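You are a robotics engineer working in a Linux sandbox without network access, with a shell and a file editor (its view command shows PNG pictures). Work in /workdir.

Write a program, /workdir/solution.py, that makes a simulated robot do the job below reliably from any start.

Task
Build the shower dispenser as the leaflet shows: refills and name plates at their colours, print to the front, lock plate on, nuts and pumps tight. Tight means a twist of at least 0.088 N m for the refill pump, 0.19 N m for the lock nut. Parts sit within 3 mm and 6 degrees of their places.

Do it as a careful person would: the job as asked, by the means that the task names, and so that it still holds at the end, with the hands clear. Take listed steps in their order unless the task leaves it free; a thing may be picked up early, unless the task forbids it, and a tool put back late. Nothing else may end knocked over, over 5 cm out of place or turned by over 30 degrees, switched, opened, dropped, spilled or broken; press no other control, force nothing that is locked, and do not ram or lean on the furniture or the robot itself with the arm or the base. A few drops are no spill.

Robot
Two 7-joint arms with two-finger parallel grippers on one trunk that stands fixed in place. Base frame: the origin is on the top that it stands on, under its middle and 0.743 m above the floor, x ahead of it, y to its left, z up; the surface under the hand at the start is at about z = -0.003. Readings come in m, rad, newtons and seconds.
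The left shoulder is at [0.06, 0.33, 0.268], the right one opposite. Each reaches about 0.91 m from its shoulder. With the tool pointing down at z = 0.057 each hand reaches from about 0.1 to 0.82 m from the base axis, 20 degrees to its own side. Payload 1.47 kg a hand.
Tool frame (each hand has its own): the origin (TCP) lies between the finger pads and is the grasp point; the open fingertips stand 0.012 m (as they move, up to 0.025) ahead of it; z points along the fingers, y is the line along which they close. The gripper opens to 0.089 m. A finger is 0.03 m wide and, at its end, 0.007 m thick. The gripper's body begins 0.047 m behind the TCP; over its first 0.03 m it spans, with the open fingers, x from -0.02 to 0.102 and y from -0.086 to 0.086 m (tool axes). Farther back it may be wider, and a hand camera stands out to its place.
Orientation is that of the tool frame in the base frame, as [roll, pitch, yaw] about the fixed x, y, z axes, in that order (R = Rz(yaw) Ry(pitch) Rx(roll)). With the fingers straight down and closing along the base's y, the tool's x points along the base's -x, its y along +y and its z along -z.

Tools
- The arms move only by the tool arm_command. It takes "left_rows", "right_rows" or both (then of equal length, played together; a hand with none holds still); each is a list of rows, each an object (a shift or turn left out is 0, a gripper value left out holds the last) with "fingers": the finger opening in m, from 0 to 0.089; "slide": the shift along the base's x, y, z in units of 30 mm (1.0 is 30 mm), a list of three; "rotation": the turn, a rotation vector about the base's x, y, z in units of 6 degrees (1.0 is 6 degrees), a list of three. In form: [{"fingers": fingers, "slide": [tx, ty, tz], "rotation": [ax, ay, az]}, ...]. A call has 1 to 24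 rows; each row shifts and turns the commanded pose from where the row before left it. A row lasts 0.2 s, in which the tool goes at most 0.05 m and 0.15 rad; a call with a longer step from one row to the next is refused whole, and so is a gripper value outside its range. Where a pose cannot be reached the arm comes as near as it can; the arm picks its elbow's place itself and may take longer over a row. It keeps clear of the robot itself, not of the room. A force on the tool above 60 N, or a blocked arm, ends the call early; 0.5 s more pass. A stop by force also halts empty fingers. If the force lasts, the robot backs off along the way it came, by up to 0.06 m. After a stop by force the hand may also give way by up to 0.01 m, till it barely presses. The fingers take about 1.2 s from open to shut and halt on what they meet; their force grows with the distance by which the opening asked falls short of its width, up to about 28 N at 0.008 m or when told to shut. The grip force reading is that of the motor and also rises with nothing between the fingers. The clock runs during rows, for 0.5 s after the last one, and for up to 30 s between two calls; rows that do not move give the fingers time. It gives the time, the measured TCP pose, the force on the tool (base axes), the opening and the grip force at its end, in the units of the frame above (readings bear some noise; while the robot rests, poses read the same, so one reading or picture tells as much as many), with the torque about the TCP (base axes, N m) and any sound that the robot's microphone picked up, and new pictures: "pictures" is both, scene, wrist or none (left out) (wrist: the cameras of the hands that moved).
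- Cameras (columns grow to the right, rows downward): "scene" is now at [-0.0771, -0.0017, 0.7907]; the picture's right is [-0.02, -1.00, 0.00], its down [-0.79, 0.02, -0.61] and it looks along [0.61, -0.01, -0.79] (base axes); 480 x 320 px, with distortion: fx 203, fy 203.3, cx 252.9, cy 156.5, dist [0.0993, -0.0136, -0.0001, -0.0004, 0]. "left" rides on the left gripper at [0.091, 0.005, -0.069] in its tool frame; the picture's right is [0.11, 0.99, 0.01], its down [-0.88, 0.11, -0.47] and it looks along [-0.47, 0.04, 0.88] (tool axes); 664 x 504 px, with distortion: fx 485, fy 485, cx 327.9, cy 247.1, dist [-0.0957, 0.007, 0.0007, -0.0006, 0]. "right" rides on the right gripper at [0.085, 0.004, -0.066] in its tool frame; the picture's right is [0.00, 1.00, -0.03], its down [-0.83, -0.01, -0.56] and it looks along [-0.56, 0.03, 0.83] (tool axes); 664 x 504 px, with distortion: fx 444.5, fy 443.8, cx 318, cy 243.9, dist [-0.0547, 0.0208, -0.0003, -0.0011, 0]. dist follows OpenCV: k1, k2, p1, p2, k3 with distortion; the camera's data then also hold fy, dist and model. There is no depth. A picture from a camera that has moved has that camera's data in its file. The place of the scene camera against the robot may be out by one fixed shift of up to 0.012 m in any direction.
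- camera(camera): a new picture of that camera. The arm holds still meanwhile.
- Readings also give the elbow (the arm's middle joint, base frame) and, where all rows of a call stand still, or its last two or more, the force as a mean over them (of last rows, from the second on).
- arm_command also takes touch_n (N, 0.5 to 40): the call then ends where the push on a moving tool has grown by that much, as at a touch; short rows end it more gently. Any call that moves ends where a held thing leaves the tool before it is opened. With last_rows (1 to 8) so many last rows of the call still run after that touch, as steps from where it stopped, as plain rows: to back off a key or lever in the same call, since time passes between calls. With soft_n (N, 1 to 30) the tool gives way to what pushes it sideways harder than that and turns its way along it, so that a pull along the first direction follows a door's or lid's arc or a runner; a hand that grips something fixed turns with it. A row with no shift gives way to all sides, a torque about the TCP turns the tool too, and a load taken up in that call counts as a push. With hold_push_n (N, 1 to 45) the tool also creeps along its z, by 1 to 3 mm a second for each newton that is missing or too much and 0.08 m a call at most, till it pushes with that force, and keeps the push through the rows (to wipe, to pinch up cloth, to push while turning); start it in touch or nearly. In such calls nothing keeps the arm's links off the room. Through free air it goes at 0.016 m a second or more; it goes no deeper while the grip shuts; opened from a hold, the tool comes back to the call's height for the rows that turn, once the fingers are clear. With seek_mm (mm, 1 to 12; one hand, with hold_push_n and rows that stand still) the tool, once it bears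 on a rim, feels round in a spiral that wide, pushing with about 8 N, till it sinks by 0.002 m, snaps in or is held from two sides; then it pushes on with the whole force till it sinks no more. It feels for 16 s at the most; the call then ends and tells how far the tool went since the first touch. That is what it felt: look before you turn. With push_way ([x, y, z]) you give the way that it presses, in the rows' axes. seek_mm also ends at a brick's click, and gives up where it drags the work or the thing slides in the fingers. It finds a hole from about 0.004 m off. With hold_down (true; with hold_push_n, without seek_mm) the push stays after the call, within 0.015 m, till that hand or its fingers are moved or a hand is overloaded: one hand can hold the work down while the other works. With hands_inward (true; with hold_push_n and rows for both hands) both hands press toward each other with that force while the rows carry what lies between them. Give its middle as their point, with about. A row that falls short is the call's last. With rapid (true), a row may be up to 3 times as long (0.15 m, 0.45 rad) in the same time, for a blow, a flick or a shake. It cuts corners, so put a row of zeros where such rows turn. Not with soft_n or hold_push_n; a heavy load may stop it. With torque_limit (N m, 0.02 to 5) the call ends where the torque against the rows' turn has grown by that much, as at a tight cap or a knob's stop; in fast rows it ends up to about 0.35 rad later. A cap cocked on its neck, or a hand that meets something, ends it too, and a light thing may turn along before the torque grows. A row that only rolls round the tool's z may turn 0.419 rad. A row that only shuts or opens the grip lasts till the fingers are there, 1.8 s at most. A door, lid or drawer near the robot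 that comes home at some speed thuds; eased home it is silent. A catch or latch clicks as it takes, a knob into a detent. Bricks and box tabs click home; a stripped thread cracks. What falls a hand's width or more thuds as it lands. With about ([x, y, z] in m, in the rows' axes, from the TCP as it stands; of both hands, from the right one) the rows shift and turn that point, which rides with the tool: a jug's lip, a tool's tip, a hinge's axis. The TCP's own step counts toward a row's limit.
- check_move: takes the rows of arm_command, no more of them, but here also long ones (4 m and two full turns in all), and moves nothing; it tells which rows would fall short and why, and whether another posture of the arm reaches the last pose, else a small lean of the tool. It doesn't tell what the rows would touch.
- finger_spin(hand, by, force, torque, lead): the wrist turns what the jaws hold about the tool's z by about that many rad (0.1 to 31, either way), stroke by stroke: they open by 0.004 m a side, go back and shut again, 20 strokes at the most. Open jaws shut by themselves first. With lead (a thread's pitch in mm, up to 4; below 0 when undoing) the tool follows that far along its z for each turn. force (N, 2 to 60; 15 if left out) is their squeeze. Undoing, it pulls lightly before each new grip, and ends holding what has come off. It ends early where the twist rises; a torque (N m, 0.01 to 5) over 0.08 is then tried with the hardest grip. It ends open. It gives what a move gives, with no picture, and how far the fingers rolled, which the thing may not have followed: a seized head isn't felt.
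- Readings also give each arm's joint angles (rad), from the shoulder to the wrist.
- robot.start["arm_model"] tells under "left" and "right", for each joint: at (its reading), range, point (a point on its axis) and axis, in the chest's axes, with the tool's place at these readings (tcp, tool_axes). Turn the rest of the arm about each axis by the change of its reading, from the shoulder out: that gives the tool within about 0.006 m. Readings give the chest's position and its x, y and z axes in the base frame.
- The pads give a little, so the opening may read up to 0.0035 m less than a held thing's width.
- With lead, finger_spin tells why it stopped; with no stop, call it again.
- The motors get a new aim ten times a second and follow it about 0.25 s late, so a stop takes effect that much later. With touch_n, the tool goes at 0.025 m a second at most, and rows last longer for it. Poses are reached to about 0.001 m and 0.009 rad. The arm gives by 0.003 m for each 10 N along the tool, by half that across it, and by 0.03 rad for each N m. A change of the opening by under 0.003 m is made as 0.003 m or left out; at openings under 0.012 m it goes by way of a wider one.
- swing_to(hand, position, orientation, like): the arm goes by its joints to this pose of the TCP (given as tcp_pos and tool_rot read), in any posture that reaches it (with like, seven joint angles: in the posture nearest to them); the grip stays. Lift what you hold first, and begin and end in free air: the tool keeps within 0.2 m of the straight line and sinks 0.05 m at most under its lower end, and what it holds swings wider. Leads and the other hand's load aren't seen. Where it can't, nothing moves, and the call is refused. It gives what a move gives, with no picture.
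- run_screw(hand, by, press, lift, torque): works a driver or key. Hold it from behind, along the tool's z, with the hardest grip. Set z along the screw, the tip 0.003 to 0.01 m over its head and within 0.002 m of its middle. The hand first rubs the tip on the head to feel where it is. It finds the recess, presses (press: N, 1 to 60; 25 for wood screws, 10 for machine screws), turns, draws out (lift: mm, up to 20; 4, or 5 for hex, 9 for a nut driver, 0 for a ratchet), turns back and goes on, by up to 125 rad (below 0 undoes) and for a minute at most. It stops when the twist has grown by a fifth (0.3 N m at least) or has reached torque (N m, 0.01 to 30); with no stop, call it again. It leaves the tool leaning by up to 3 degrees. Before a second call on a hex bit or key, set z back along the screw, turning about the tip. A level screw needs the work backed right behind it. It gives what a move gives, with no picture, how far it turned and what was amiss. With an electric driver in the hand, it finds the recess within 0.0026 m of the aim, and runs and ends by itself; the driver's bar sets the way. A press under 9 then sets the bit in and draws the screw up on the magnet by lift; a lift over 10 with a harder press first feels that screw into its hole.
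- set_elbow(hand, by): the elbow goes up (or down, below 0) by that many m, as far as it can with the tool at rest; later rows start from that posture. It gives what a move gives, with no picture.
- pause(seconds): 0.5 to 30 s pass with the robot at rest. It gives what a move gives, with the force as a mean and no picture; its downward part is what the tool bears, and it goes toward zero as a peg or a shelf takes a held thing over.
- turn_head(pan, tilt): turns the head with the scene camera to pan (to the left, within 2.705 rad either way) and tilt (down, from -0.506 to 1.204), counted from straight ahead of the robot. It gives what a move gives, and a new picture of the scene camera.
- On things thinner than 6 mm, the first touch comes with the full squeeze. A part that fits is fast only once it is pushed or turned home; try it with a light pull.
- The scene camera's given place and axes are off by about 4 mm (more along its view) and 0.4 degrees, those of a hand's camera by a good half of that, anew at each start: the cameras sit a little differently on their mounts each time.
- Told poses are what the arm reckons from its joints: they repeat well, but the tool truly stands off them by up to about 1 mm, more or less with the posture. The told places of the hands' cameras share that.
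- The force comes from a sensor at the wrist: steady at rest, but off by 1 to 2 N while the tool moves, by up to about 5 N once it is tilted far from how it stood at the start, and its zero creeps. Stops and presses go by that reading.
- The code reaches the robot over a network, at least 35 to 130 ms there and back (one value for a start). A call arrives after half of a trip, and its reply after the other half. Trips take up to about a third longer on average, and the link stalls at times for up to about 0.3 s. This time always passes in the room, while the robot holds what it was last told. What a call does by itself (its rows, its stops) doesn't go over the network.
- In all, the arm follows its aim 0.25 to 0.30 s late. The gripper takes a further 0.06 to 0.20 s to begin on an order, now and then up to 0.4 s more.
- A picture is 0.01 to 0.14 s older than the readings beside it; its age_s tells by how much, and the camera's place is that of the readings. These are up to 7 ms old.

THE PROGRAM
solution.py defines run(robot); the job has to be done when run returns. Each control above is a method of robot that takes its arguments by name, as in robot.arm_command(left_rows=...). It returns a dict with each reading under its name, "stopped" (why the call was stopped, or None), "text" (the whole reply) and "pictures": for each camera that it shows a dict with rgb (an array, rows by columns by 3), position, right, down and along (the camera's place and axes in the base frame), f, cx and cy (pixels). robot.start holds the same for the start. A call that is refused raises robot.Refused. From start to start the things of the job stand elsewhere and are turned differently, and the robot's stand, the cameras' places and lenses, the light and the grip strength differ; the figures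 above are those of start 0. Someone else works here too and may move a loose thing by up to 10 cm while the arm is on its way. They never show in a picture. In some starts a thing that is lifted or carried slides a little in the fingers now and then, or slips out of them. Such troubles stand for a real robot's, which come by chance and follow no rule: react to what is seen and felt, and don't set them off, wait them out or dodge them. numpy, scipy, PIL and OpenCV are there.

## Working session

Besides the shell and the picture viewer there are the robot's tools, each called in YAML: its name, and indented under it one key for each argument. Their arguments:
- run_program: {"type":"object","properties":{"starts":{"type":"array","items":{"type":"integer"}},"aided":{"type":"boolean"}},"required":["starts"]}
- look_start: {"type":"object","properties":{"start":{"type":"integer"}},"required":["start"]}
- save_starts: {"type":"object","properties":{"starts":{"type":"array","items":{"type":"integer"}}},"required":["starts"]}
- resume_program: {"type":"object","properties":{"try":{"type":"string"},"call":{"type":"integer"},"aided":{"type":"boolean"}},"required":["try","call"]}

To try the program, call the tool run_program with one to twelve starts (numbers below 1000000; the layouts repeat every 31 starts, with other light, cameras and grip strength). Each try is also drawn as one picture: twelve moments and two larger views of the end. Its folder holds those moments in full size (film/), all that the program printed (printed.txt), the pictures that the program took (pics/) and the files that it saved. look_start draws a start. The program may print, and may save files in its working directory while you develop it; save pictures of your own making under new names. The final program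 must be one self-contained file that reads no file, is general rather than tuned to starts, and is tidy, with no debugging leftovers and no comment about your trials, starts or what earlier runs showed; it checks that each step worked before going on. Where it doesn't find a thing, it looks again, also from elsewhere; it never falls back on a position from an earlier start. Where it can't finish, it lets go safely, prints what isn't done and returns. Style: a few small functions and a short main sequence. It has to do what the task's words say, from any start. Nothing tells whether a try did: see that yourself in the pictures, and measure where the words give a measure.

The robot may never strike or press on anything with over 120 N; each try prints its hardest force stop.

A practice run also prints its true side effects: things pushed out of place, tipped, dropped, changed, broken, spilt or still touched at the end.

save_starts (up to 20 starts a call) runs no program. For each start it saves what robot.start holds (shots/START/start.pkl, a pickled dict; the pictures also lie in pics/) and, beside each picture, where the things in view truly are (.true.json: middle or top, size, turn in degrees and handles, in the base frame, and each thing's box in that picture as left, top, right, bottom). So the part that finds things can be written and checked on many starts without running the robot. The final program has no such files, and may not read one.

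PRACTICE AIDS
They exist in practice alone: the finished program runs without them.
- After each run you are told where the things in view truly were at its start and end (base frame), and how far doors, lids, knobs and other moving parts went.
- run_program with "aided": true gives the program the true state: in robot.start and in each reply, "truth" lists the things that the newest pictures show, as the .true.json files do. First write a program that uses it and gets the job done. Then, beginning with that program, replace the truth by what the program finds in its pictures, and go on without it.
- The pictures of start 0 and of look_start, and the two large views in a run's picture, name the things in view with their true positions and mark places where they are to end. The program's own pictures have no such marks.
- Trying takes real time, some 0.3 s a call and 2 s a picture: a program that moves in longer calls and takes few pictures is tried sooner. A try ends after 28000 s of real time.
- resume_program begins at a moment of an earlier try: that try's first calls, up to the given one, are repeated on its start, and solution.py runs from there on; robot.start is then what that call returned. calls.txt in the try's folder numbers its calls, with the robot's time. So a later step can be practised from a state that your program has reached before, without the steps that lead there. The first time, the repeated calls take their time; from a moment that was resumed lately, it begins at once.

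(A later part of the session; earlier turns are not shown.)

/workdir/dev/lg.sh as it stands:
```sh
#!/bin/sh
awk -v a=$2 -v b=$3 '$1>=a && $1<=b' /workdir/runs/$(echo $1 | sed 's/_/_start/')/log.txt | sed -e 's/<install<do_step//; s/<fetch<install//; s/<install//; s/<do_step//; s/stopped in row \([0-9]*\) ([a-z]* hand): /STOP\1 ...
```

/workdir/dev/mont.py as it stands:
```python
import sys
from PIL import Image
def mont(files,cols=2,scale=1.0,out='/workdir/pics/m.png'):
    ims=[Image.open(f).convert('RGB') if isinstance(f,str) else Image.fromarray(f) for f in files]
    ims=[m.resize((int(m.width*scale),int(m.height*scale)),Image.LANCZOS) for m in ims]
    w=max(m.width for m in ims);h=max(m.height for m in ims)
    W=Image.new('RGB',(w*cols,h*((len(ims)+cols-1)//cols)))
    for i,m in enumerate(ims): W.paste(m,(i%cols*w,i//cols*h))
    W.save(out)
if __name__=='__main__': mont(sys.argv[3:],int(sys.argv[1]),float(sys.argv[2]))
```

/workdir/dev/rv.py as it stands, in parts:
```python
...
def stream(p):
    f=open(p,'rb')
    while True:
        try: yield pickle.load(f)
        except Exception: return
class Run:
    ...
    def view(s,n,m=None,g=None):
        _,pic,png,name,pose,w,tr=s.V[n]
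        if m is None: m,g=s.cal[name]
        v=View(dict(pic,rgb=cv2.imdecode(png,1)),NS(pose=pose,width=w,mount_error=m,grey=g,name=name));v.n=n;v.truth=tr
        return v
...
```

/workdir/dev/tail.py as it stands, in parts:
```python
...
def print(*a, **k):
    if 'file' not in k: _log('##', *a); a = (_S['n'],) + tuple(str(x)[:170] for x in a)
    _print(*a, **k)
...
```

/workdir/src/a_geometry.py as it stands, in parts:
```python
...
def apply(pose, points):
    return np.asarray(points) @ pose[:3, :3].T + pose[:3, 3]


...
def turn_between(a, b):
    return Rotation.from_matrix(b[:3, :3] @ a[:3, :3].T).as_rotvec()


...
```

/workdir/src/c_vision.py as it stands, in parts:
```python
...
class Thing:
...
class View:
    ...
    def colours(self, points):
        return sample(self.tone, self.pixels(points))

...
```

```bash
cd /workdir; n=$(grep -n 'DONE brass' runs/022_start40/log.txt | tail -1 | cut -d: -f2 | cut -d' ' -f1); dev/lg.sh 022_40 $((n-22)) $((n+58)) 150 | grep -v -E 'fly|grip<screw'
```

```text
412 800 screw l [412. 56.2 137.9] y47.4 F [-1.0, 0.5, 0.9] T 0.05 w24.8 
413 801 screw l [412. 56.2 137.9] y46.0 F [0.4, -0.4, -0.3] T 0.03 w24.8 
414 802 screw l [412. 56.2 137.8] y44.5 F [-1.4, 0.9, 1.4] T 0.03 w24.8 
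415 802 screw l [412. 56.2 137.8] y43.1 F [-1.7, 1.0, 1.2] T 0.07 w24.8 
416 803 screw l [412. 56.3 137.6] y41.7 F [-1.7, 0.8, 1.1] T 0.09 w24.8 
417 804 screw l [412. 56.4 137.6] y40.2 F [0.4, -0.6, -0.4] T 0.12 w24.8 
418 805 screw l [412. 56.4 137.6] y38.8 F [-0.5, 0.0, -0.3] T 0.09 w24.8 
419 806 screw l [412. 56.4 137.6] y37.3 F [-0.6, 0.1, 0.2] T 0.17 w24.8 
420 806 screw l [412. 56.4 137.6] y35.5 F [-0.2, -0.2, -0.4] T 0.12 w24.8 
421 807 screw l [412. 56.5 137.6] y34.3 F [-0.7, 0.1, 0.1] T 0.2 w24.8 
422 808 screw l [412.1 56.5 137.6] y33.1 F [-0.7, 0.4, 0.1] T 0.22 w24.8 
423 809 screw l [412.1 56.6 137.6] y31.2 F [-0.3, 0.0, -0.1] T 0.22 w24.8 
424 810 screw l [412.1 56.6 137.6] y30.0 F [-0.5, 0.1, 0.0] T 0.2 w24.8 
425 810 screw l [412.2 56.7 137.6] y28.2 F [-0.4, -0.1, -0.1] T 0.25 w24.8 
426 811 screw l [412.2 56.7 137.6] y27.1 F [-0.5, -0.2, -0.1] T 0.33 w24.8 
429 813 FIT check_seat brass nut 0.34 [411.5 55.9 109. ] [-153.7 0. ] d [-1.3 -0.6 0. ] [0. 0. -0.2]
432 818 grip<look<check_seat l [371.2 180.3 260.1] y108.6 F [-0.3, -0.2, -0.4] T 0.0 w88.8 
434 819 FIT check_seat brass nut 0.66 [412.3 56.2 109.5] [-153.6 0. ] d [-0.5 -0.3 0.5] [0. 0. -0.2]
434 819 DONE brass nut
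434 819 PLAN ('left', 'pump', array([-90., 0.]), [(array([12. , 44.5]), '-0.4'), (array([12. , 44.5]), '2.5')]) dt0.1
440 827 FIT inspect pump 0.69 [432.3 323.8 50.9] [65.4 0. ] d [0.6 0.2 0.6] [0. 0. -0.1]
440 827 PLAN ('left', 'pump', array([-90., 0.]), [(array([12. , 44.5]), '-0.4'), (array([12. , 44.5]), '2.5')]) dt0.1
442 832 grip<pick<fetch l [432.1 323.4 220.3] y-24.4 F [-0.3, -0.1, -0.3] T 0.0 w44.5 
443 836 move<descend<pick l [432.1 323.6 124.2] y-24.4 F [-0.3, -0.1, -0.3] T 0.02 w44.5 
445 838 FIT pick pump 0.70 [432.1 324.2 50.9] [64.1 0. ] d [-0.2 0.4 0.1] [0. 0. -1.2]
446 839 move<pick<fetch l [431.4 324.3 102.2] y-25.9 F [-0.2, 0.0, -0.3] T 0.01 w44.5 
447 841 grip<pick<fetch l [431.4 324.3 102.3] y-25.9 F [-0.3, -0.1, -0.2] T 0.02 w20.8 
451 848 FIT see_load<take_aim<insert pump 0.74 [555.1 15. 243.3] [-161.7 0.1] d [-0.1 -0.2 0. ] [0. 0. 0.]
451 848 FIT see_load<take_aim<insert pump 0.73 [555. 15.2 243.3] [-161.7 0.6] d [-0.2 0.1 -0. ] [0.7 0.2 0. ]
451 848 FIT take_aim<insert stand 0.72 [502.7 30.2 -4.3] [164. 0.] d [-0.7 -0.5 0. ] [0. 0. -0.1]
451 848 FIT take_aim<insert orange refill 0.91 [554. 14.7 8.3] [164. 0.] d [-0.8 -0.5 0. ] [0. 0. 0.]
452 853 move<descend<insert l [554. 14.1 185. ] y108.3 F [-0.5, 0.1, -0.6] T 0.01 w20.8 
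454 854 FIT see_load<take_aim<insert pump 0.60 [553.7 14.5 133.9] [-161.7 0.1] d [0.1 -0.1 0. ] [0. 0. 0.]
454 854 FIT see_load<take_aim<insert pump 0.61 [553.7 14.7 133.6] [-161.7 0.9] d [0. 0.1 -0.3] [0.9 0.3 0. ]
454 854 FIT take_aim<insert stand 0.81 [502.5 30.6 -4.3] [163.9 0. ] d [-0.2 0.4 0. ] [0. 0. -0.1]
454 854 FIT take_aim<insert orange refill 0.68 [554.2 14.7 8.3] [163.9 0. ] d [0.4 -0.3 0. ] [0. 0. 0.]
455 856 insert l [554.5 14. 173.8] y108.3 F [-0.3, 0.0, -0.5] T 0.01 w20.8 STOP5 touch
456 863 insert l [553.8 15.2 169.3] y108.0 F [0.9, -0.3, -0.3] T 0.0 w20.8 STOP2 sank
456 863 TEXT ['the left tool went since the first touch: [-0.0004, 0.0002, 0.0]']
457 864 grip<let_go<insert l [553.9 15.2 169.3] y108.0 F [-0.4, 0.1, -0.3] T 0.0 w44.5 
459 866 roll<screw l [553.9 15.2 169.2] y108.0 F [-0.5, -0.1, -0.4] T 0.01 w47.2 
460 867 move<screw l [554. 14.7 162.8] y108.0 F [-0.5, 0.1, -0.5] T 0.01 w47.2 
462 874 roll<screw l [554.6 15.4 160.5] y-159.6 F [1.1, 2.6, -0.2] T 0.02 w20.8 
463 875 roll<screw l [554.6 15.2 160.4] y178.0 F [2.4, 0.8, -0.5] T 0.02 w20.8 
465 879 roll<screw l [554.1 15.2 162.4] y12.6 F [-0.2, 0.3, -0.4] T 0.01 w46.1 
467 884 roll<screw l [554.4 15. 161.1] y178.5 F [-1.0, 2.6, -0.3] T -0.01 w20.8 
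469 887 roll<screw l [554.1 14.5 162.9] y-1.6 F [-0.6, 0.2, -0.5] T 0.0 w46.1 
471 894 roll<screw l [554.2 15.1 161.3] y178.3 F [-1.2, 2.4, -1.3] T 0.0 w20.8 
473 898 roll<screw l [554.4 15. 163. ] y-1.5 F [-0.5, 0.2, -0.4] T 0.01 w46.1 
475 903 roll<screw l [554.2 15. 162.2] y-102.4 F [-0.4, 0.8, -0.3] T -0.06 w20.3 STOP10 torque
476 904 screw l [554.2 15. 162.2] y-103.3 F [-0.5, 0.3, -0.3] T 0.06 w20.3 
477 905 screw l [554.2 15. 162.2] y-104.9 F [-0.4, 0.2, -0.3] T 0.07 w20.3 
478 906 screw l [554.2 15. 162.2] y-106.5 F [-0.8, -0.2, -0.2] T 0.06 w20.3 
479 906 screw l [554.4 15.3 162.2] y-107.5 F [-0.5, 0.3, -0.3] T 0.23 w20.3 
482 909 FIT check_seat pump 0.76 [554.3 14.9 112.3] [151.9 0. ] d [0.1 0.2 0.2] [0. 0. 4.]
482 909 DONE pump
482 909 PLAN ('left', 'pump', array([-90., 0.]), [(array([12. , 44.5]), '-0.0'), (array([11.8, 44.5]), '2.5')]) dt0.1
485 917 grip<look<inspect l [356.8 294.7 219.9] y170.4 F [-0.5, 0.1, -0.5] T 0.01 w88.3 
490 923 FIT inspect pump 0.79 [484.9 272.9 47.6] [82.5 0. ] d [-0.6 0.7 0.4] [0. 0. 2.2]
490 923 PLAN ('left', 'pump', array([-90., 0.]), [(array([12. , 44.5]), '0.0'), (array([11.8, 44.5]), '2.5')]) dt0.1
492 926 grip<pick<fetch l [484.7 272.6 219.8] y-7.5 F [-0.3, 0.2, -0.4] T 0.01 w44.8 
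```

```bash
cd /workdir/dev; cat > st.py <<'E'
from rv import *
from collections import defaultdict
G=defaultdict(list)
for d in sorted(glob.glob('/workdir/runs/'+sys.argv[1]+'_*')):
    F=list(stream(d+'/fits.pkl'))
    for a,b in zip(F,F[1:]):
        if a[0]==b[0] and a[1].startswith('see_load') and b[1].startswith('see_load') and b[7]>a[7]+.1: print(d[-7:],a[0],a[2][0],'%.2f %.2f'%(a[7],b[7]),(b[6][1]-b[2][1])[:3,3],np.degrees(turn_between(b[2][1],b[6][1])))
    for f in F:
        if not f[1].startswith(('detect','find')): G[f[1].split('<')[0],f[2][0]].append(f[7])
for k in sorted(G): print(k,len(G[k]),np.percentile(G[k],[0,10,50,100]))
E
python3 st.py 022; python3 - <<'E'
from rv import *
R=Run('022_40');b=list(stream(R.d+'/states.pkl'))[0];L=Thing(*b[3]);ims=[]
for n in sorted(R.V)[3:5]:
    v=R.view(n);g=np.moveaxis(np.mgrid[-210:210:.5,292:0:-.5,3:4][...,0],0,-1).transpose(1,0,2)
    ims.append(v.colours(apply(L.pose,g)).astype(np.uint8))
mont(ims,2)
E
```

```text
start33 214 name plate 0.76 0.88 [-0.16 -0.42 -0.88] [-0.36  0.03  0.01]
start33 333 name plate 0.25 0.65 [ 0.14  4.41 -1.49] [ 0.27 -0.02  0.04]
start35 188 name plate 0.48 0.68 [-0.35 -0.36  0.28] [ 0.24 -1.49 -0.02]
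start35 237 name plate 0.62 0.74 [ 0.4   0.06 -1.14] [-0.01  0.03 -0.01]
start35 437 nut 0.37 0.60 [-0.04  1.57 -1.68] [-1.36 -0.22 -0.  ]
start39 185 name plate 0.65 0.86 [ 0.31  0.01 -0.27] [-0.69 -0.14 -0.  ]
start40 99 refill 0.63 0.78 [ 0.23 -0.39 -1.82] [0.08 0.28 0.05]
start40 184 name plate 0.75 0.87 [0.24 0.71 0.63] [-0.32  0.09  0.02]
start40 239 name plate 0.65 0.80 [0.14 1.21 0.85] [-0.04  0.01  0.01]
start40 288 nut 0.51 0.64 [ 0.44  0.01 -0.13] [-0.2  1.7  0. ]
start40 291 nut 0.49 0.67 [ 0.58 -0.06  0.45] [-0.17  1.47  0.  ]
start41 111 refill 0.63 0.73 [-0.36  0.75 -2.14] [ 0.47  0.65 -0.04]
start41 137 refill 0.60 0.74 [-0.15 -0.5  -1.85] [ 0.31 -0.23 -0.02]
start41 166 refill 0.41 0.53 [ 0.36  0.42 -1.68] [ 0.62 -0.45  0.02]
start41 196 name plate 0.58 0.73 [ 0.77 -0.84  1.01] [-0.28 -0.39 -0.01]
start45 99 refill 0.52 0.74 [ 0.11  0.05 -2.52] [-0.06 -0.16  0.04]
start45 153 refill 0.53 0.69 [ 2.83 -1.07 -2.51] [-0.77 -1.95 -0.01]
('check_seat', 'lock plate') 5 [0.85 0.86 0.91 0.94]
('check_seat', 'name plate') 15 [0.56 0.58 0.62 0.77]
('check_seat', 'nut') 12 [0.32 0.34 0.59 0.67]
('check_seat', 'pump') 12 [0.64 0.65 0.73 0.78]
('check_seat', 'refill') 24 [0.   0.   0.67 0.85]
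('inspect', 'lock plate') 5 [0.78 0.8  0.84 0.94]
('inspect', 'name plate') 19 [0.54 0.55 0.88 0.93]
('inspect', 'nut') 16 [0.68 0.68 0.72 0.78]
('inspect', 'pump') 12 [0.63 0.65 0.69 0.79]
('inspect', 'refill') 20 [0.59 0.66 0.75 0.82]
('pick', 'lock plate') 5 [0.92 0.93 0.95 0.97]
('pick', 'name plate') 19 [0.33 0.41 0.7  0.85]
('pick', 'nut') 12 [0.57 0.61 0.64 0.71]
('pick', 'pump') 12 [0.64 0.64 0.66 0.7 ]
('pick', 'refill') 18 [0.5  0.61 0.67 0.75]
('see_load', 'lock plate') 20 [0.85 0.86 0.89 0.93]
('see_load', 'name plate') 74 [0.25 0.63 0.73 0.92]
('see_load', 'nut') 38 [0.37 0.51 0.59 0.72]
('see_load', 'pump') 48 [0.32 0.51 0.62 0.77]
('see_load', 'refill') 72 [0.41 0.46 0.64 0.86]
('survey', 'stand') 21 [0.71 0.77 0.82 0.89]
('take_aim', 'refill') 24 [0.   0.57 0.7  0.92]
('take_aim', 'stand') 124 [0.49 0.69 0.78 0.91]
```

View /workdir/pics/m.png

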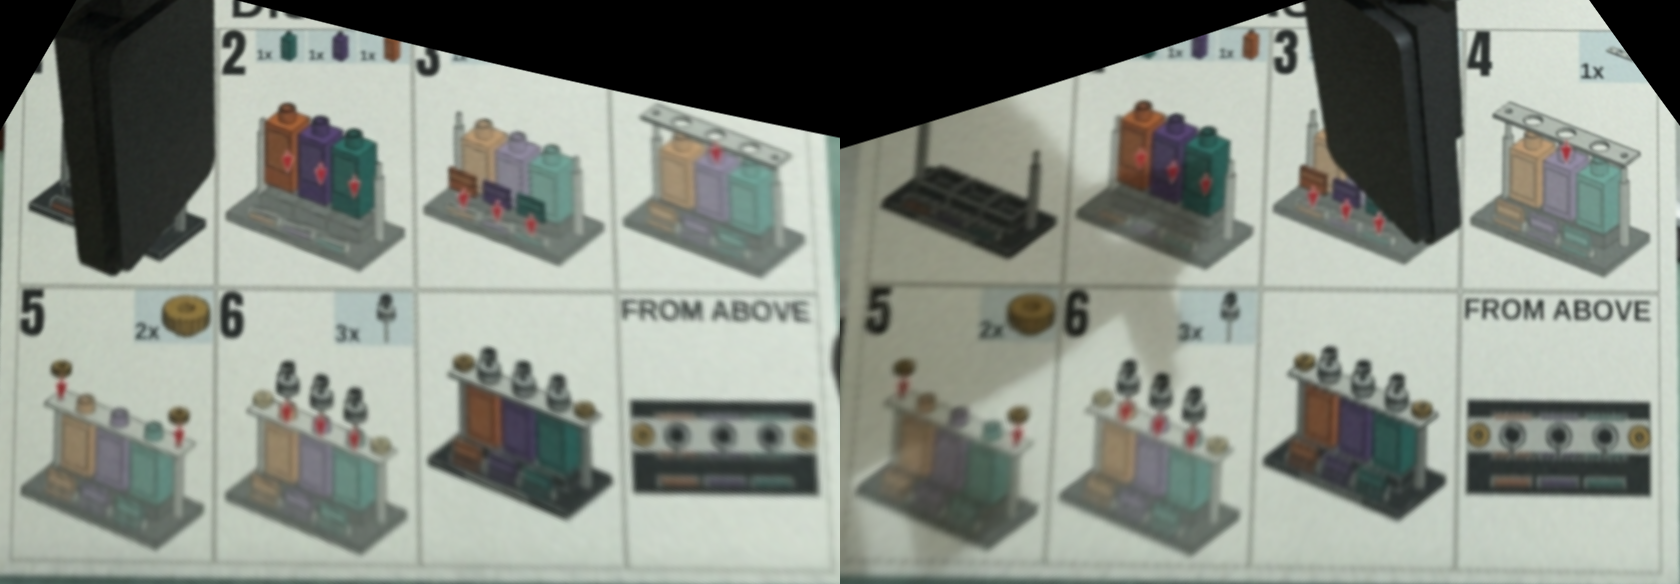

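```bash
cd /workdir && ls && ls src dev && cat build.sh && cat src/a_geometry.py src/b_parts.py
```

```text
build.sh
dev
pics
runs
shots
solution.py
src
start0
stats.py
dev:
base0.py
base1.py
cal.pkl
cal1.py
cal2.py
cam0.py
ed.py
fix0.pkl
init.pkl
kin.py
lg.sh
logs.py
mont.py
off.py
resume.py
rv.py
st.py
survey.py
t1.py
t10.py
t2.py
t3.py
t4.py
t5.py
t6.py
t7.py
t8.py
t9.py
tail.py
truth.py
vis0.py

src:
a_geometry.py
b_parts.py
c_vision.py
d_arms.py
e_bench.py
f_handling.py
g_job.py
#!/bin/sh
cd /workdir; cat src/*.py > solution.py; [ "$1" = final ] || cat dev/tail.py >> solution.py; python3 -m py_compile solution.py && wc -l solution.py; rm -rf __pycache__
"""Builds the shower dispenser: refills, name plates, lock plate, nuts, pumps.

Lengths are in mm and poses are 4x4 matrices in the base frame. A part's own
frame has z up and its front towards -y.
"""
from collections import namedtuple
from contextlib import suppress
from dataclasses import dataclass
from itertools import islice, permutations, product

import cv2
import numpy as np
from numpy import pi
from numpy.linalg import inv, norm
from scipy.spatial.transform import Rotation

# ---------------------------------------------------------------- geometry

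UP = np.array([0.0, 0.0, 1.0])

# An upright prism: middle, half sizes, height range, corner radius, rim radius.
Solid = namedtuple('Solid', 'x y hx hy z0 z1 r fillet hole', defaults=(0, 0, False))


def rod(x, r, z0, z1, fillet=0, hole=False):
    return Solid(x, 0, r, r, z0, z1, r, fillet, hole)


def frame(x=0, y=0, z=0, rx=0, ry=0, rz=0):
    pose = np.eye(4)
    pose[:3, :3] = cv2.Rodrigues(np.array([rx, ry, rz], float))[0]
    pose[:3, 3] = x, y, z
    return pose


def apply(pose, points):
    return np.asarray(points) @ pose[:3, :3].T + pose[:3, 3]


def unit(v):
    return v / np.maximum(norm(v, axis=-1, keepdims=True), 1e-12)


def wrap(angle):
    return (angle + pi) % (2 * pi) - pi


def heading(v):
    return np.arctan2(v[1], v[0])


def turns(count):
    return np.arange(count) * 2 * pi / count


def turn_between(a, b):
    return Rotation.from_matrix(b[:3, :3] @ a[:3, :3].T).as_rotvec()


def solid_distance(s, points):
    a = np.abs(points[..., 0] - s.x) - (s.hx - s.r)
    b = np.abs(points[..., 1] - s.y) - (s.hy - s.r)
    side = np.hypot(np.maximum(a, 0), np.maximum(b, 0)) + np.minimum(np.maximum(a, b), 0) - s.r
    end = np.maximum(s.z0 - points[..., 2], points[..., 2] - s.z1)
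    return np.hypot(np.maximum(side, 0), np.maximum(end, 0)) + np.minimum(np.maximum(side, end), 0)


def hidden(shape, points, eye):
    """Which of the points the shape hides from the eye."""
    result = np.zeros(len(points), bool)
    rays = eye - points + 1e-6
    for s in shape:
        if not s.hole:
            box = np.array([[s.x - s.hx, s.y - s.hy, s.z0], [s.x + s.hx, s.y + s.hy, s.z1]])
            cuts = (box[:, None] - points) / rays
            enter, leave = np.maximum(cuts.min(0).max(1), 0), np.minimum(cuts.max(0).min(1), 1)
            k = np.flatnonzero(enter < leave)
            inside = points[k] + rays[k] * np.linspace(enter[k], leave[k], 7)[1:-1, :, None]
            result[k] |= (solid_distance(s, inside) < -0.2 - 0.45 * s.fillet).any(0)
    return result


CORNERS = np.array([[1, 1, 0], [-1, 1, 0], [-1, -1, 0], [1, -1, 0]])


def spread(length, gap):
    count = int(np.ceil(length / gap))
    return (np.arange(count) + 0.5) / max(count, 1)


def rim_edges(s, eye, gap):
    """Points and tangents of a solid's upper and lower rim as the eye sees them."""
    corners = CORNERS * [s.hx - s.r, s.hy - s.r, 0] + [s.x, s.y, 0]
    ring = []
    for q, (a, b) in enumerate(zip(corners, np.roll(corners, -1, 0))):
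        ring += [(a, q + t) for t in spread(s.r * 2, gap)]
        ring += [(a + (b - a) * t, q + 1) for t in spread(norm(b - a), gap)]
    core, quarter = map(np.array, zip(*ring))
    out = np.stack([np.cos(quarter * pi / 2), np.sin(quarter * pi / 2), 0 * quarter], 1)
    along = np.cross(UP, out)
    for z, up in ((s.z1, 1), (s.z0, -1))[:1 if s.hole else 2]:
        points = core + out * (s.r - s.fillet) + UP * (z - up * s.fillet)
        normal = unit(np.cross(along, points - eye))
        normal *= np.sign(np.sum(normal * (out + up * UP), 1))[:, None]
        keep = (s.fillet < 1.5) | (normal[:, 2] * up > -0.1) & (np.sum(normal * out, 1) > -0.1)
        yield (points + normal * s.fillet)[keep], along[keep]


def side_edges(s, eye, gap):
    """Points and tangents of a solid's upright edges as the eye sees them."""
    height = s.z1 - s.z0 - 2 * s.fillet
    line = np.outer(s.z0 + s.fillet + height * spread(height, gap), UP)
    for corner in CORNERS:
        core = corner * [s.hx - s.r, s.hy - s.r, 0] + [s.x, s.y, 0]
        side = unit(np.cross(UP, core - eye))
        side *= np.sign(side @ corner)
        if not s.hole and (s.r < 1.5 or (side * corner >= 0).all()):
            yield line + core + side * s.r, 0 * line + UP


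def outline(shape, eye, gap, edges=(rim_edges, side_edges)):
    pieces = [piece for s in shape for kind in edges for piece in kind(s, eye, gap)]
    points, tangents = map(np.vstack, zip(*pieces))
    seen = ~hidden(shape, points, eye)
    return points[seen], tangents[seen]


# ---------------------------------------------------------------- the parts, at nominal size

BAYS, POSTS = (-56, 0, 56), (-97.4, 97.4)
DECK, SLOT_Y, SLOT_TOP, POCKET_TOP, POST_TOP, STUD_TOP = 13, -53.2, 24.8, 32.8, 112.1, 133
NUT_SEAT, PUMP_SEAT = POST_TOP + 5, 107.3
SHAPES = {
    'stand': [Solid(0, -13.9, 110.8, 53.9, 3.3, DECK, 2, 2)]
    + [Solid(x, 0, 26.3, 26.3, DECK, POCKET_TOP) for x in BAYS]
    + [Solid(x, 0, 23.4, 23.4, DECK, POCKET_TOP, hole=True) for x in BAYS]
    + [Solid(x, SLOT_Y, 25.15, 6, DECK, SLOT_TOP) for x in BAYS]
    + [Solid(x, SLOT_Y, 22.15, 2.95, DECK, SLOT_TOP, hole=True) for x in BAYS]
    + [rod(x, 6.73, DECK, POST_TOP) for x in POSTS]
    + [rod(x, 3.95, POST_TOP, STUD_TOP, 1) for x in POSTS],
    'refill': [Solid(0, 0, 22.5, 22.5, 0, 98.5, 4, 4), rod(0, 11.75, 98.5, 117.2, 1),
               rod(0, 7.6, 50, 117.2, hole=True)],
    'name plate': [Solid(0, 0, 21.6, 2.4, 0, 31.3, 0.8, 0.8)],
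    'lock plate': [Solid(0, 0, 110, 19.5, 0, 5)]
    + [rod(x, 13.3, 0, 5, hole=True) for x in BAYS]
    + [rod(x, 4.8, 0, 5, hole=True) for x in POSTS],
    'nut': [rod(0, 13, 0, 14, 1), rod(0, 4.5, 0, 14, hole=True)],
    'pump': [rod(0, 15.2, 0, 16.4, 1), rod(0, 10.6, 29.3, 39.7, 1), rod(0, 4, 16.4, 29.3),
             rod(0, 2.5, -50, 0), Solid(0, -13, 2.5, 9, 32.8, 37.8, 2.4, 2.4)],
    'holder': [rod(0, 10.75, 0, 64), rod(0, 5.5, 0, 64, hole=True)],
    'leaflet': [Solid(0, 146, 210, 146, 0, 3)],
}
# Hue, its tolerance, and the least saturation.
COLOURS = {'orange': (24, 13, 0.45), 'purple': (276, 35, 0.22), 'teal': (179, 24, 0.28), 'brass': (40, 13, 0.4)}
TAGS = ('orange', 'purple', 'teal')


# The heights of the lines of print on a part's front.
PRINT = {'refill': (31, 42.3, 58.5, 84.6), 'name plate': (20.6,)}
# How often a shape repeats in a full turn.
SYMMETRY = {'refill': 4, 'name plate': 2, 'lock plate': 2, 'nut': 16, 'holder': 16}
# The ways a part may rest, against the table; the usual one first.
RESTS = {
    'refill': [frame(z=3)],
    'lock plate': [frame(z=14.5), frame(z=2)],
    'pump': [frame(z=54)],
    'name plate': [frame(z=3)],
    'nut': [frame(z=3)],
}
# How a part is held: the tool's yaws against it, the height of the held point, how far the
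# fingertips pass it, and the width there. Then how deep the part enters its seat, and how
# far it has to go straight up to be free.
Hold = namedtuple('Hold', 'yaws height depth width entry rise')
HOLDS = {
    'refill': Hold(turns(4), 82, 12, 45.1, 20, 125),
    'name plate': Hold(turns(2) - pi / 2, 26, 7, 43.2, 12, 125),
    'lock plate': Hold(turns(2), 2.5, 4, 39.3, 21, 35),
    'nut': Hold(turns(16), 7, 3, 26, 9, 30),
    'pump': Hold(np.add.outer(turns(2) - pi / 2, [0, -0.25, 0.25]).ravel(), 34.5, 7.5, 21.2, 3.2, 70),
}
# How far a part travels down its thread, the turn that takes, and the twist (N m) to end with.
Thread = namedtuple('Thread', 'travel turn twist')
THREADS = {'nut': Thread(7, 12 * pi, 0.28), 'pump': Thread(6.7, 4.19 * pi, 0.16)}
```

```bash
cd /workdir && cat src/c_vision.py src/d_arms.py
```

```text
@dataclass(eq=False)
class Thing:
    kind: str
    pose: np.ndarray
    size: float = 1.0
    colour: str = None

    @property
    def shape(self):
        return [Solid(*np.multiply(s[:8], self.size), s.hole) for s in SHAPES[self.kind]]

    @property
    def place(self):
        return self.pose[:3, 3]

    def __str__(self):
        return f'{self.colour or ""} {self.kind}'.strip()

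    def at(self, pose):
        return Thing(self.kind, pose, self.size, self.colour)

    def point(self, *points):
        """Points given in the part's nominal measures, in the base frame."""
        return apply(self.pose, np.multiply(points, self.size))

    def core(self):
        """Some points well inside its main body."""
        s = SHAPES[self.kind][0]
        return self.point(*(np.vstack([CORNERS, CORNERS * [0, 1, 0]]) * [0.55 * s.hx, 0.55 * s.hy, 0] + [s.x, s.y, (s.z0 + s.z1) / 2]))

    def corners(self):
        return self.point(*[p for s in SHAPES[self.kind]
                            for p in product((s.x - s.hx, s.x + s.hx), (s.y - s.hy, s.y + s.hy), (s.z0, s.z1))])

    def distance(self, points):
        points = apply(inv(self.pose), points)
        return np.min([solid_distance(s, points) for s in self.shape if not s.hole], 0)


# ---------------------------------------------------------------- seeing

GOOD_FIT = 0.45


class Setback(Exception):
    """A step did not go as planned."""


def fingertip(width):
    return np.sqrt(55 ** 2 - (width / 2 - 9) ** 2) - 30


def sample(image, pixels):
    grid = pixels.astype(np.float32).reshape(len(pixels), -1, 2)
    return cv2.remap(image, grid, None, cv2.INTER_LINEAR).reshape(pixels.shape[:-1] + image.shape[2:])


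def edge_direction(image):
    """The edges of a picture as complex numbers with twice their angle (from its rows' axis to its columns')."""
    flat = np.sqrt(image + 20)
    twice = -np.sum((cv2.Sobel(flat, -1, 0, 1) + 1j * cv2.Sobel(flat, -1, 1, 0)) ** 2, 2)
    real, imag, power = (cv2.GaussianBlur(m, (0, 0), 0.8) for m in (twice.real, twice.imag, np.abs(twice)))
    return (real + 1j * imag) / (power + 12)


class View:
    """One picture of a hand camera."""

    def __init__(self, picture, arm):
        self.lens, self.arm = picture, arm
        self.tool, width = arm.pose, arm.width
        axes = np.transpose([picture['right'], picture['down'], picture['along']])
        self.told = frame(*np.multiply(picture['position'], 1000), *Rotation.from_matrix(axes).as_rotvec())
        self.tone = cv2.GaussianBlur(picture['rgb'].astype(np.float32), (0, 0), 0.8)
        self.edges = edge_direction(self.tone)
        self.grain = np.median(norm(np.diff(np.sqrt(cv2.blur(self.tone, (1, 5)) + 20), axis=1), axis=2)) + 0.01
        self.clear = np.pad(np.ones(np.subtract(self.tone.shape[:2], 10), np.float32), 5)
        for side in (-1, 1):
            for x, out, back in ((16, 8, -1.5), (9, 14, 8)):
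                box = product((-x, x), side * (width / 2 + np.array([-0.3, out])), fingertip(width) - np.array([back, 60]))
                cv2.fillConvexPoly(self.clear, cv2.convexHull(self.pixels(apply(self.tool, list(box))).astype(np.int32)), 0)

    @property
    def pose(self):
        return self.told @ self.arm.mount_error

    def project(self, points):
        """Pixels of points given in the camera's axes."""
        x, y = np.moveaxis(np.clip(points[..., :2] / np.maximum(points[..., 2:], 1), -1.3, 1.3), -1, 0)
        k1, k2, p1, p2, k3 = self.lens['dist']
        r = x * x + y * y
        gain = 1 + r * (k1 + r * (k2 + r * k3))
        u = x * gain + 2 * p1 * x * y + p2 * (r + 2 * x * x)
        v = y * gain + p1 * (r + 2 * y * y) + 2 * p2 * x * y
        return np.stack([self.lens['f'] * u + self.lens['cx'], self.lens['fy'] * v + self.lens['cy']], -1)

    def pixels(self, points):
        return self.project(apply(inv(self.pose), points))

    def sees(self, points, others=()):
        if not len(points):
            return np.zeros(0, bool)
        seen = sample(self.clear, self.pixels(points)) > 0.9
        for other in others:
            back = inv(other.pose)
            seen &= ~hidden(other.shape, apply(back, points), apply(back, self.pose[:3, 3]))
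        return seen

    def colours(self, points):
        return sample(self.tone, self.pixels(points))

    def likeness(self, points, colour):
        """How much (0 to 1) the picture has that colour at the points."""
        hue, tolerance, saturation = COLOURS[colour]
        rgb = (self.colours(points) / self.arm.grey).astype(np.float32)
        hsv = cv2.cvtColor(rgb.reshape(-1, 1, 3), cv2.COLOR_RGB2HSV).reshape(rgb.shape)
        return np.clip(2.5 - 2.5 * np.abs(hsv[..., 0] - hue) / tolerance, 0, 1) * np.clip(3 * hsv[..., 1] / saturation - 2, 0, 1)

    def best_shift(self, pixels, normals, reach):
        """The shift that lays an outline best on the picture's edges."""
        edges, span = np.pad(self.edges, reach), 2 * reach + 1
        score = sum((edges[v:v + span, u:u + span] * complex(*normal) ** 2).real
                    for (u, v), normal in zip(np.round(pixels).astype(int), normals))
        shifts = np.mgrid[-reach:reach + 1, -reach:reach + 1][::-1]
        score *= 1 - 0.1 * np.sum(shifts ** 2, 0) / (reach ** 2 + 1)
        return shifts.reshape(2, -1)[:, score.argmax()]

    def nearest_edges(self, pixels, normals, reach):
        """Distance along each normal to the likeliest edge, and its strength (0 to 1)."""
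        steps = np.arange(-reach - 1, reach + 1.01, 0.5)
        lines = pixels[:, None] + normals[:, None] * steps[:, None]
        along = (normals[:, ::-1] * [1, -1])[:, None]
        profile = np.sqrt(sum(sample(self.tone, lines + k * along) for k in (-2, -1, 0, 1, 2)) / 5 + 20)
        slope = norm(profile[:, 2:] - profile[:, :-2], axis=2)
        before, here, after = slope[:, :-2], slope[:, 1:-1], slope[:, 2:]
        score = ((here > before) & (here >= after)) * np.sqrt(here) * np.exp(-(steps[2:-2] / reach) ** 2)
        offset = steps[2:-2] + 0.25 * (after - before) / np.maximum(2 * here - before - after, 1e-6)
        best = np.arange(len(score)), score.argmax(1)
        strength = (score[best] > 0) * np.clip(here[best] / self.grain / 3 - 0.7, 0, 1)
        return np.where(strength > 0, offset[best], 0), strength


def fit_edges(thing, views, others, in_camera, sigma, slack):
    """Fits the parameters x of in_camera(x, view), the thing's pose in each camera, to the pictures' edges.

    The thing may be up to slack mm from where x = 0 puts it.
    Returns x and the share of the thing's outline that lies on an edge."""
    x, share = np.zeros(len(sigma)), 0
    for leeway, reach in ((1, 6), (1, 5), (0.5, 4), (0.3, 3), (0, 3), (0, 2), (0, 2)):
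        misses, slopes, strengths = [], [], []
        for view in views:
            pose = in_camera(x * sigma, view)
            mm = norm(pose[:3, 3]) / view.lens['f']
            points, tangents = outline(thing.shape, inv(pose)[:3, 3], 4 * mm)
            seen = view.sees(apply(view.pose @ pose, points), others)
            if seen.any():
                points, tangents = points[seen], tangents[seen]
                pixels = view.project(apply(pose, points))
                normals = unit(view.project(apply(pose, points + tangents / 10)) - pixels)[:, ::-1] * [1, -1]
                shift = view.best_shift(pixels, normals, int(leeway * slack / mm))
                miss, strength = view.nearest_edges(pixels + shift, normals, reach)
                nudged = [view.project(apply(in_camera((x + dx) * sigma, view), points)) for dx in np.eye(len(x)) / 100]
                slopes.append(100 * np.sum((nudged - pixels) * normals, 2).T)
                misses.append(miss + normals @ shift)
                strengths.append(strength)
        if not misses:
            return x * sigma, 0
        miss, slope, strength = map(np.concatenate, (misses, slopes, strengths))
        step = 0 * x
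        for tolerance in reach * np.array([4, 1, 0.6, 0.4, 0.4, 0.4]):
            weight = 0.3 * strength / (1 + ((miss - slope @ step) / tolerance) ** 2) ** 2
            step = np.linalg.solve(slope.T @ (slope * weight[:, None]) + np.eye(len(x)), slope.T @ (weight * miss) - x)
        x = x + step
        share = np.sum(strength * (np.abs(miss - slope @ step) < 1.2)) / (len(miss) + 8)
    return x * sigma, share


def refine(thing, views, others=(), sigma=(3, 3, 1, 0, 0, 0.05), slack=5, pivot=None):
    """The thing where the pictures show it, and how well it fits there. It is moved in the pivot's axes."""
    pivot = frame(*thing.place) if pivot is None else pivot

    def moved(x):
        return pivot @ frame(*x) @ inv(pivot) @ thing.pose

    x, share = fit_edges(thing, views, others, lambda x, view: inv(view.pose) @ moved(x), np.array(sigma), slack)
    seen = thing.at(moved(x))
    return seen, share * min(1, 2 * tint(seen, views, others)) if thing.colour else share


def confirm(thing, views, others=(), **leeway):
    seen, fit = refine(thing, views, others, **leeway)
    if fit < GOOD_FIT:
        raise Setback(f'the {thing} is not where it was expected')
    return seen


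def consensus(views, grid, measure):
    """The mean of measure(view, grid) over the views that see each point."""
    seen = [cv2.erode(sample(view.clear, view.pixels(grid)), None) for view in views]
    return sum(part * measure(view, grid) for view, part in zip(views, seen)) / (sum(seen) + 0.5)


def match(maps, points, weights, yaws, cell):
    """The mean of weight * map at the points, for each turn and shift of the points."""
    spots = points @ [1, 1j, 0] / cell
    margin = int(np.abs(spots).max()) + 2
    padded = {id(m): np.pad(m, margin) for m in {id(m): m for m in maps}.values()}
    rows, columns = maps[0].shape
    scores = np.zeros((len(yaws), rows, columns), np.float32)
    for score, turn in zip(scores, np.exp(1j * yaws)):
        for level, spot, weight in zip(maps, spots * turn, weights(turn)):
            i, j = margin + round(spot.real), margin + round(spot.imag)
            score += (padded[id(level)][i:i + rows, j:j + columns] * weight.item()).real
    return scores / len(points)


def search(thing, views, low, high, cell, yaws):
    """Likely poses, best first, of a thing that rests as given, anywhere between two corners."""
    grid = np.moveaxis(np.mgrid[low[0]:high[0]:cell, low[1]:high[1]:cell, 0:1][..., 0], 0, -1)
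    gap = 1.5 + max(s.hx + s.hy for s in thing.shape) / 15
    points, tangents = outline(thing.shape, apply(inv(thing.pose), [1, 2, 1e4]), gap)
    points, tangents = apply(thing.pose, points), tangents @ thing.pose[:3, :3].T @ [1, 1j, 0]
    points, tangents = points[np.abs(tangents) > 0.8], tangents[np.abs(tangents) > 0.8]
    heights = np.round(points[:, 2] / 3) * 3
    levels = {z: consensus(views, grid + UP * z, lambda view, at: edge_direction(view.colours(at)))
              for z in set(heights)}
    scores = match([levels[z] for z in heights], points, lambda turn: (tangents * turn).conj() ** 2, yaws, cell)
    if thing.colour:
        core = thing.core()
        within, above = (consensus(views, grid + UP * z, lambda view, at: view.likeness(at, thing.colour))
                         for z in (core[:, 2].mean(), heights.max() + 8))
        scores *= match([within * (1 - above ** 2)] * len(core), core, lambda turn: np.ones(len(core)), yaws, cell)
    best, yaw = scores.max(0), yaws[scores.argmax(0)]
    while True:
        top = np.unravel_index(best.argmax(), best.shape)
        yield thing.at(frame(*grid[top], rz=yaw[top]) @ thing.pose)
        best[norm(grid - grid[top], axis=2) < 15] = -1


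def tint(thing, views, others):
    """How much of the thing shows its own colour."""
    core = thing.core()
    likeness = np.concatenate([view.likeness(core, thing.colour)[view.sees(core, others)] for view in views])
    return likeness.sum() / (len(likeness) + 1)




def lettering(thing, view, others):
    """By how much the lines of print on the thing's front are lighter than the gaps between them."""
    front = -SHAPES[thing.kind][0].hy
    rows = [thing.point(*product(range(-13, 14), [front], np.add(PRINT[thing.kind], up))) for up in (-5, 0, 5)]
    seen = np.all([view.sees(row, others + [thing]) for row in rows], 0)
    below, line, above = (np.log(view.colours(row) + 10).mean(1) for row in rows)
    return np.mean(seen * np.clip(line - np.maximum(below, above), 0, 0.2))


def read_tags(stand, views):
    """The colour of each bay."""
    def likeness(x, colour):
        tag = stand.point(*product(range(x - 15, x + 16, 5), [SLOT_Y - 6.4], (17.5, 19, 20.5)))
        return max(np.mean(view.likeness(tag, colour) * view.sees(tag, [stand])) for view in views)

    score, order = max((sum(map(likeness, BAYS, order)), order) for order in permutations(TAGS))
    if score < 1.2:
        raise Setback('the colour tags of the stand cannot be read')
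    return dict(zip(BAYS, order))


# ---------------------------------------------------------------- the arms

WIDE_OPEN, WRIST_RANGE = 89, 2.6
# An arm keeps its wrist within these distances of its shoulder, and turns outwards by no more than this.
NEAREST, FARTHEST, OUTWARDS = 225, 641, 0.22


def down(yaw, pitch=0):
    """The tool pointing down, with its camera on the side yaw and its body leaning that way by pitch."""
    return frame(rz=yaw) @ frame(ry=pitch) @ frame(rx=pi)


def hand_points(width):
    """Points all over the hand, in the tool frame: fingers, links, body, camera, wrist."""
    w, t = width / 2, fingertip(width)
    boxes = [(-15, 15, w, w + 7, t - 45, t), (-8, 8, w, w + 13, t - 45, t - 14),
             (-8, 8, w, w + 24, t - 60, t - 36), (-8, 8, w, w + 53, t - 75, t - 50),
             (-24, 24, 0, 53, -100, -47), (-56, 0, 0, 16, -120, -83),
             (70, 112, 0, 22, -120, -62), (-45, 45, 0, 53, -260, -120)]
    half = np.vstack([np.mgrid[a:b:5j, c:d:4j, e:f:3j].reshape(3, -1).T for a, b, c, d, e, f in boxes])
    return np.vstack([half, half * [1, -1, 1]])


class Arm:
    def __init__(self, robot, name, side):
        self.robot, self.name, self.side = robot, name, side
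        self.shoulder = np.array([60, 330 * side, 268])
        self.home = frame(290, 370 * side, 380) @ down(0.8 * side)
        self.mount_error, self.grey = np.eye(4), np.ones(3)
        self.load = self.picked_at = None  # what it holds (in the tool frame), and where that came from
        self.read(robot.start)
        self.aim = self.pose

    def read(self, reply):
        place, angles, width, torque = (reply[f'{self.name}_{key}'] for key in ('tcp_pos', 'tool_rot', 'width', 'ft_torque'))
        self.pose = frame(*np.multiply(place, 1000), *Rotation.from_euler('xyz', angles).as_rotvec())
        self.width, self.twist = 1000 * width, torque[2]

    def call(self, control, **arguments):
        try:
            reply = getattr(self.robot, control)(**arguments)
        except self.robot.Refused as refusal:
            raise Setback(refusal) from None
        self.read(reply)
        if reply['stopped'] or norm((self.pose - self.aim)[:3, 3]) > 4:
            self.aim = self.pose
        return reply['stopped']

    def rows(self, rows, **options):
        for first in range(0, len(rows), 24):
            if stopped := self.call('arm_command', **{f'{self.name}_rows': rows[first:first + 24]}, **options):
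                return stopped

    def push(self, *poses, **options):
        """Goes through the poses in straight lines. Tells what stopped it, if anything did."""
        rows = []
        for a, b in zip((self.aim,) + poses, poses):
            shift, turn = (b - a)[:3, 3] / 30, np.degrees(turn_between(a, b)) / 6
            count = int(max(norm(shift), norm(turn)) + 0.999)
            rows += [{'slide': list(shift / count), 'rotation': list(turn / count)} for _ in range(count)]
        self.aim = poses[-1]
        return self.rows(rows, **options)

    def move(self, *poses, **options):
        if (stopped := self.push(*poses, **options)) or norm((self.pose - poses[-1])[:3, 3]) > 6:
            raise Setback(stopped or f'the {self.name} arm fell short')

    def roll(self, angle, rate, **options):
        count = int(np.ceil(abs(angle) / rate))
        self.aim = self.aim @ frame(rz=-angle)
        return self.rows([{'rotation': [0, 0, np.degrees(angle / count) / 6]} for _ in range(count)], **options)

    def grip(self, width):
        if abs(width - self.width) > 1:
            self.rows([{'fingers': width / 1000}])

    def swing(self, pose):
        posture = [-self.side * self.bearing(pose), 0.2, 0, 1.8, 0, 1, self.side * np.clip(self.wrist(pose), -3, 3)]
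        angles = Rotation.from_matrix(pose[:3, :3]).as_euler('xyz')
        self.aim = pose
        if stopped := self.call('swing_to', hand=self.name, position=list(pose[:3, 3] / 1000),
                                orientation=list(angles), like=posture):
            raise Setback(stopped)

    def picture(self):
        self.call('pause', seconds=0.5)
        return View(self.robot.camera(camera=self.name)['pictures'][self.name], self)

    def bearing(self, pose):
        return heading(apply(pose, -247 * UP) - self.shoulder)

    def wrist(self, pose):
        """The angle of the last joint, counter-clockwise from above."""
        return wrap(heading(pose[:, 1]) + pi / 2 - self.bearing(pose))

    def stretch(self, pose):
        """The distance from the shoulder to the wrist."""
        x, y, z = apply(inv(pose), self.shoulder)
        return np.hypot(z + 247, np.hypot(x, y) - 76)

    def within_reach(self, pose):
        for _ in range(6):
            outwards = (apply(pose, -247 * UP) - self.shoulder)[:2]
            excess = max(0, self.stretch(pose) - FARTHEST) + min(0, norm(outwards) - NEAREST)
            pose = frame(*-excess * unit(outwards)) @ pose
        return pose
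```

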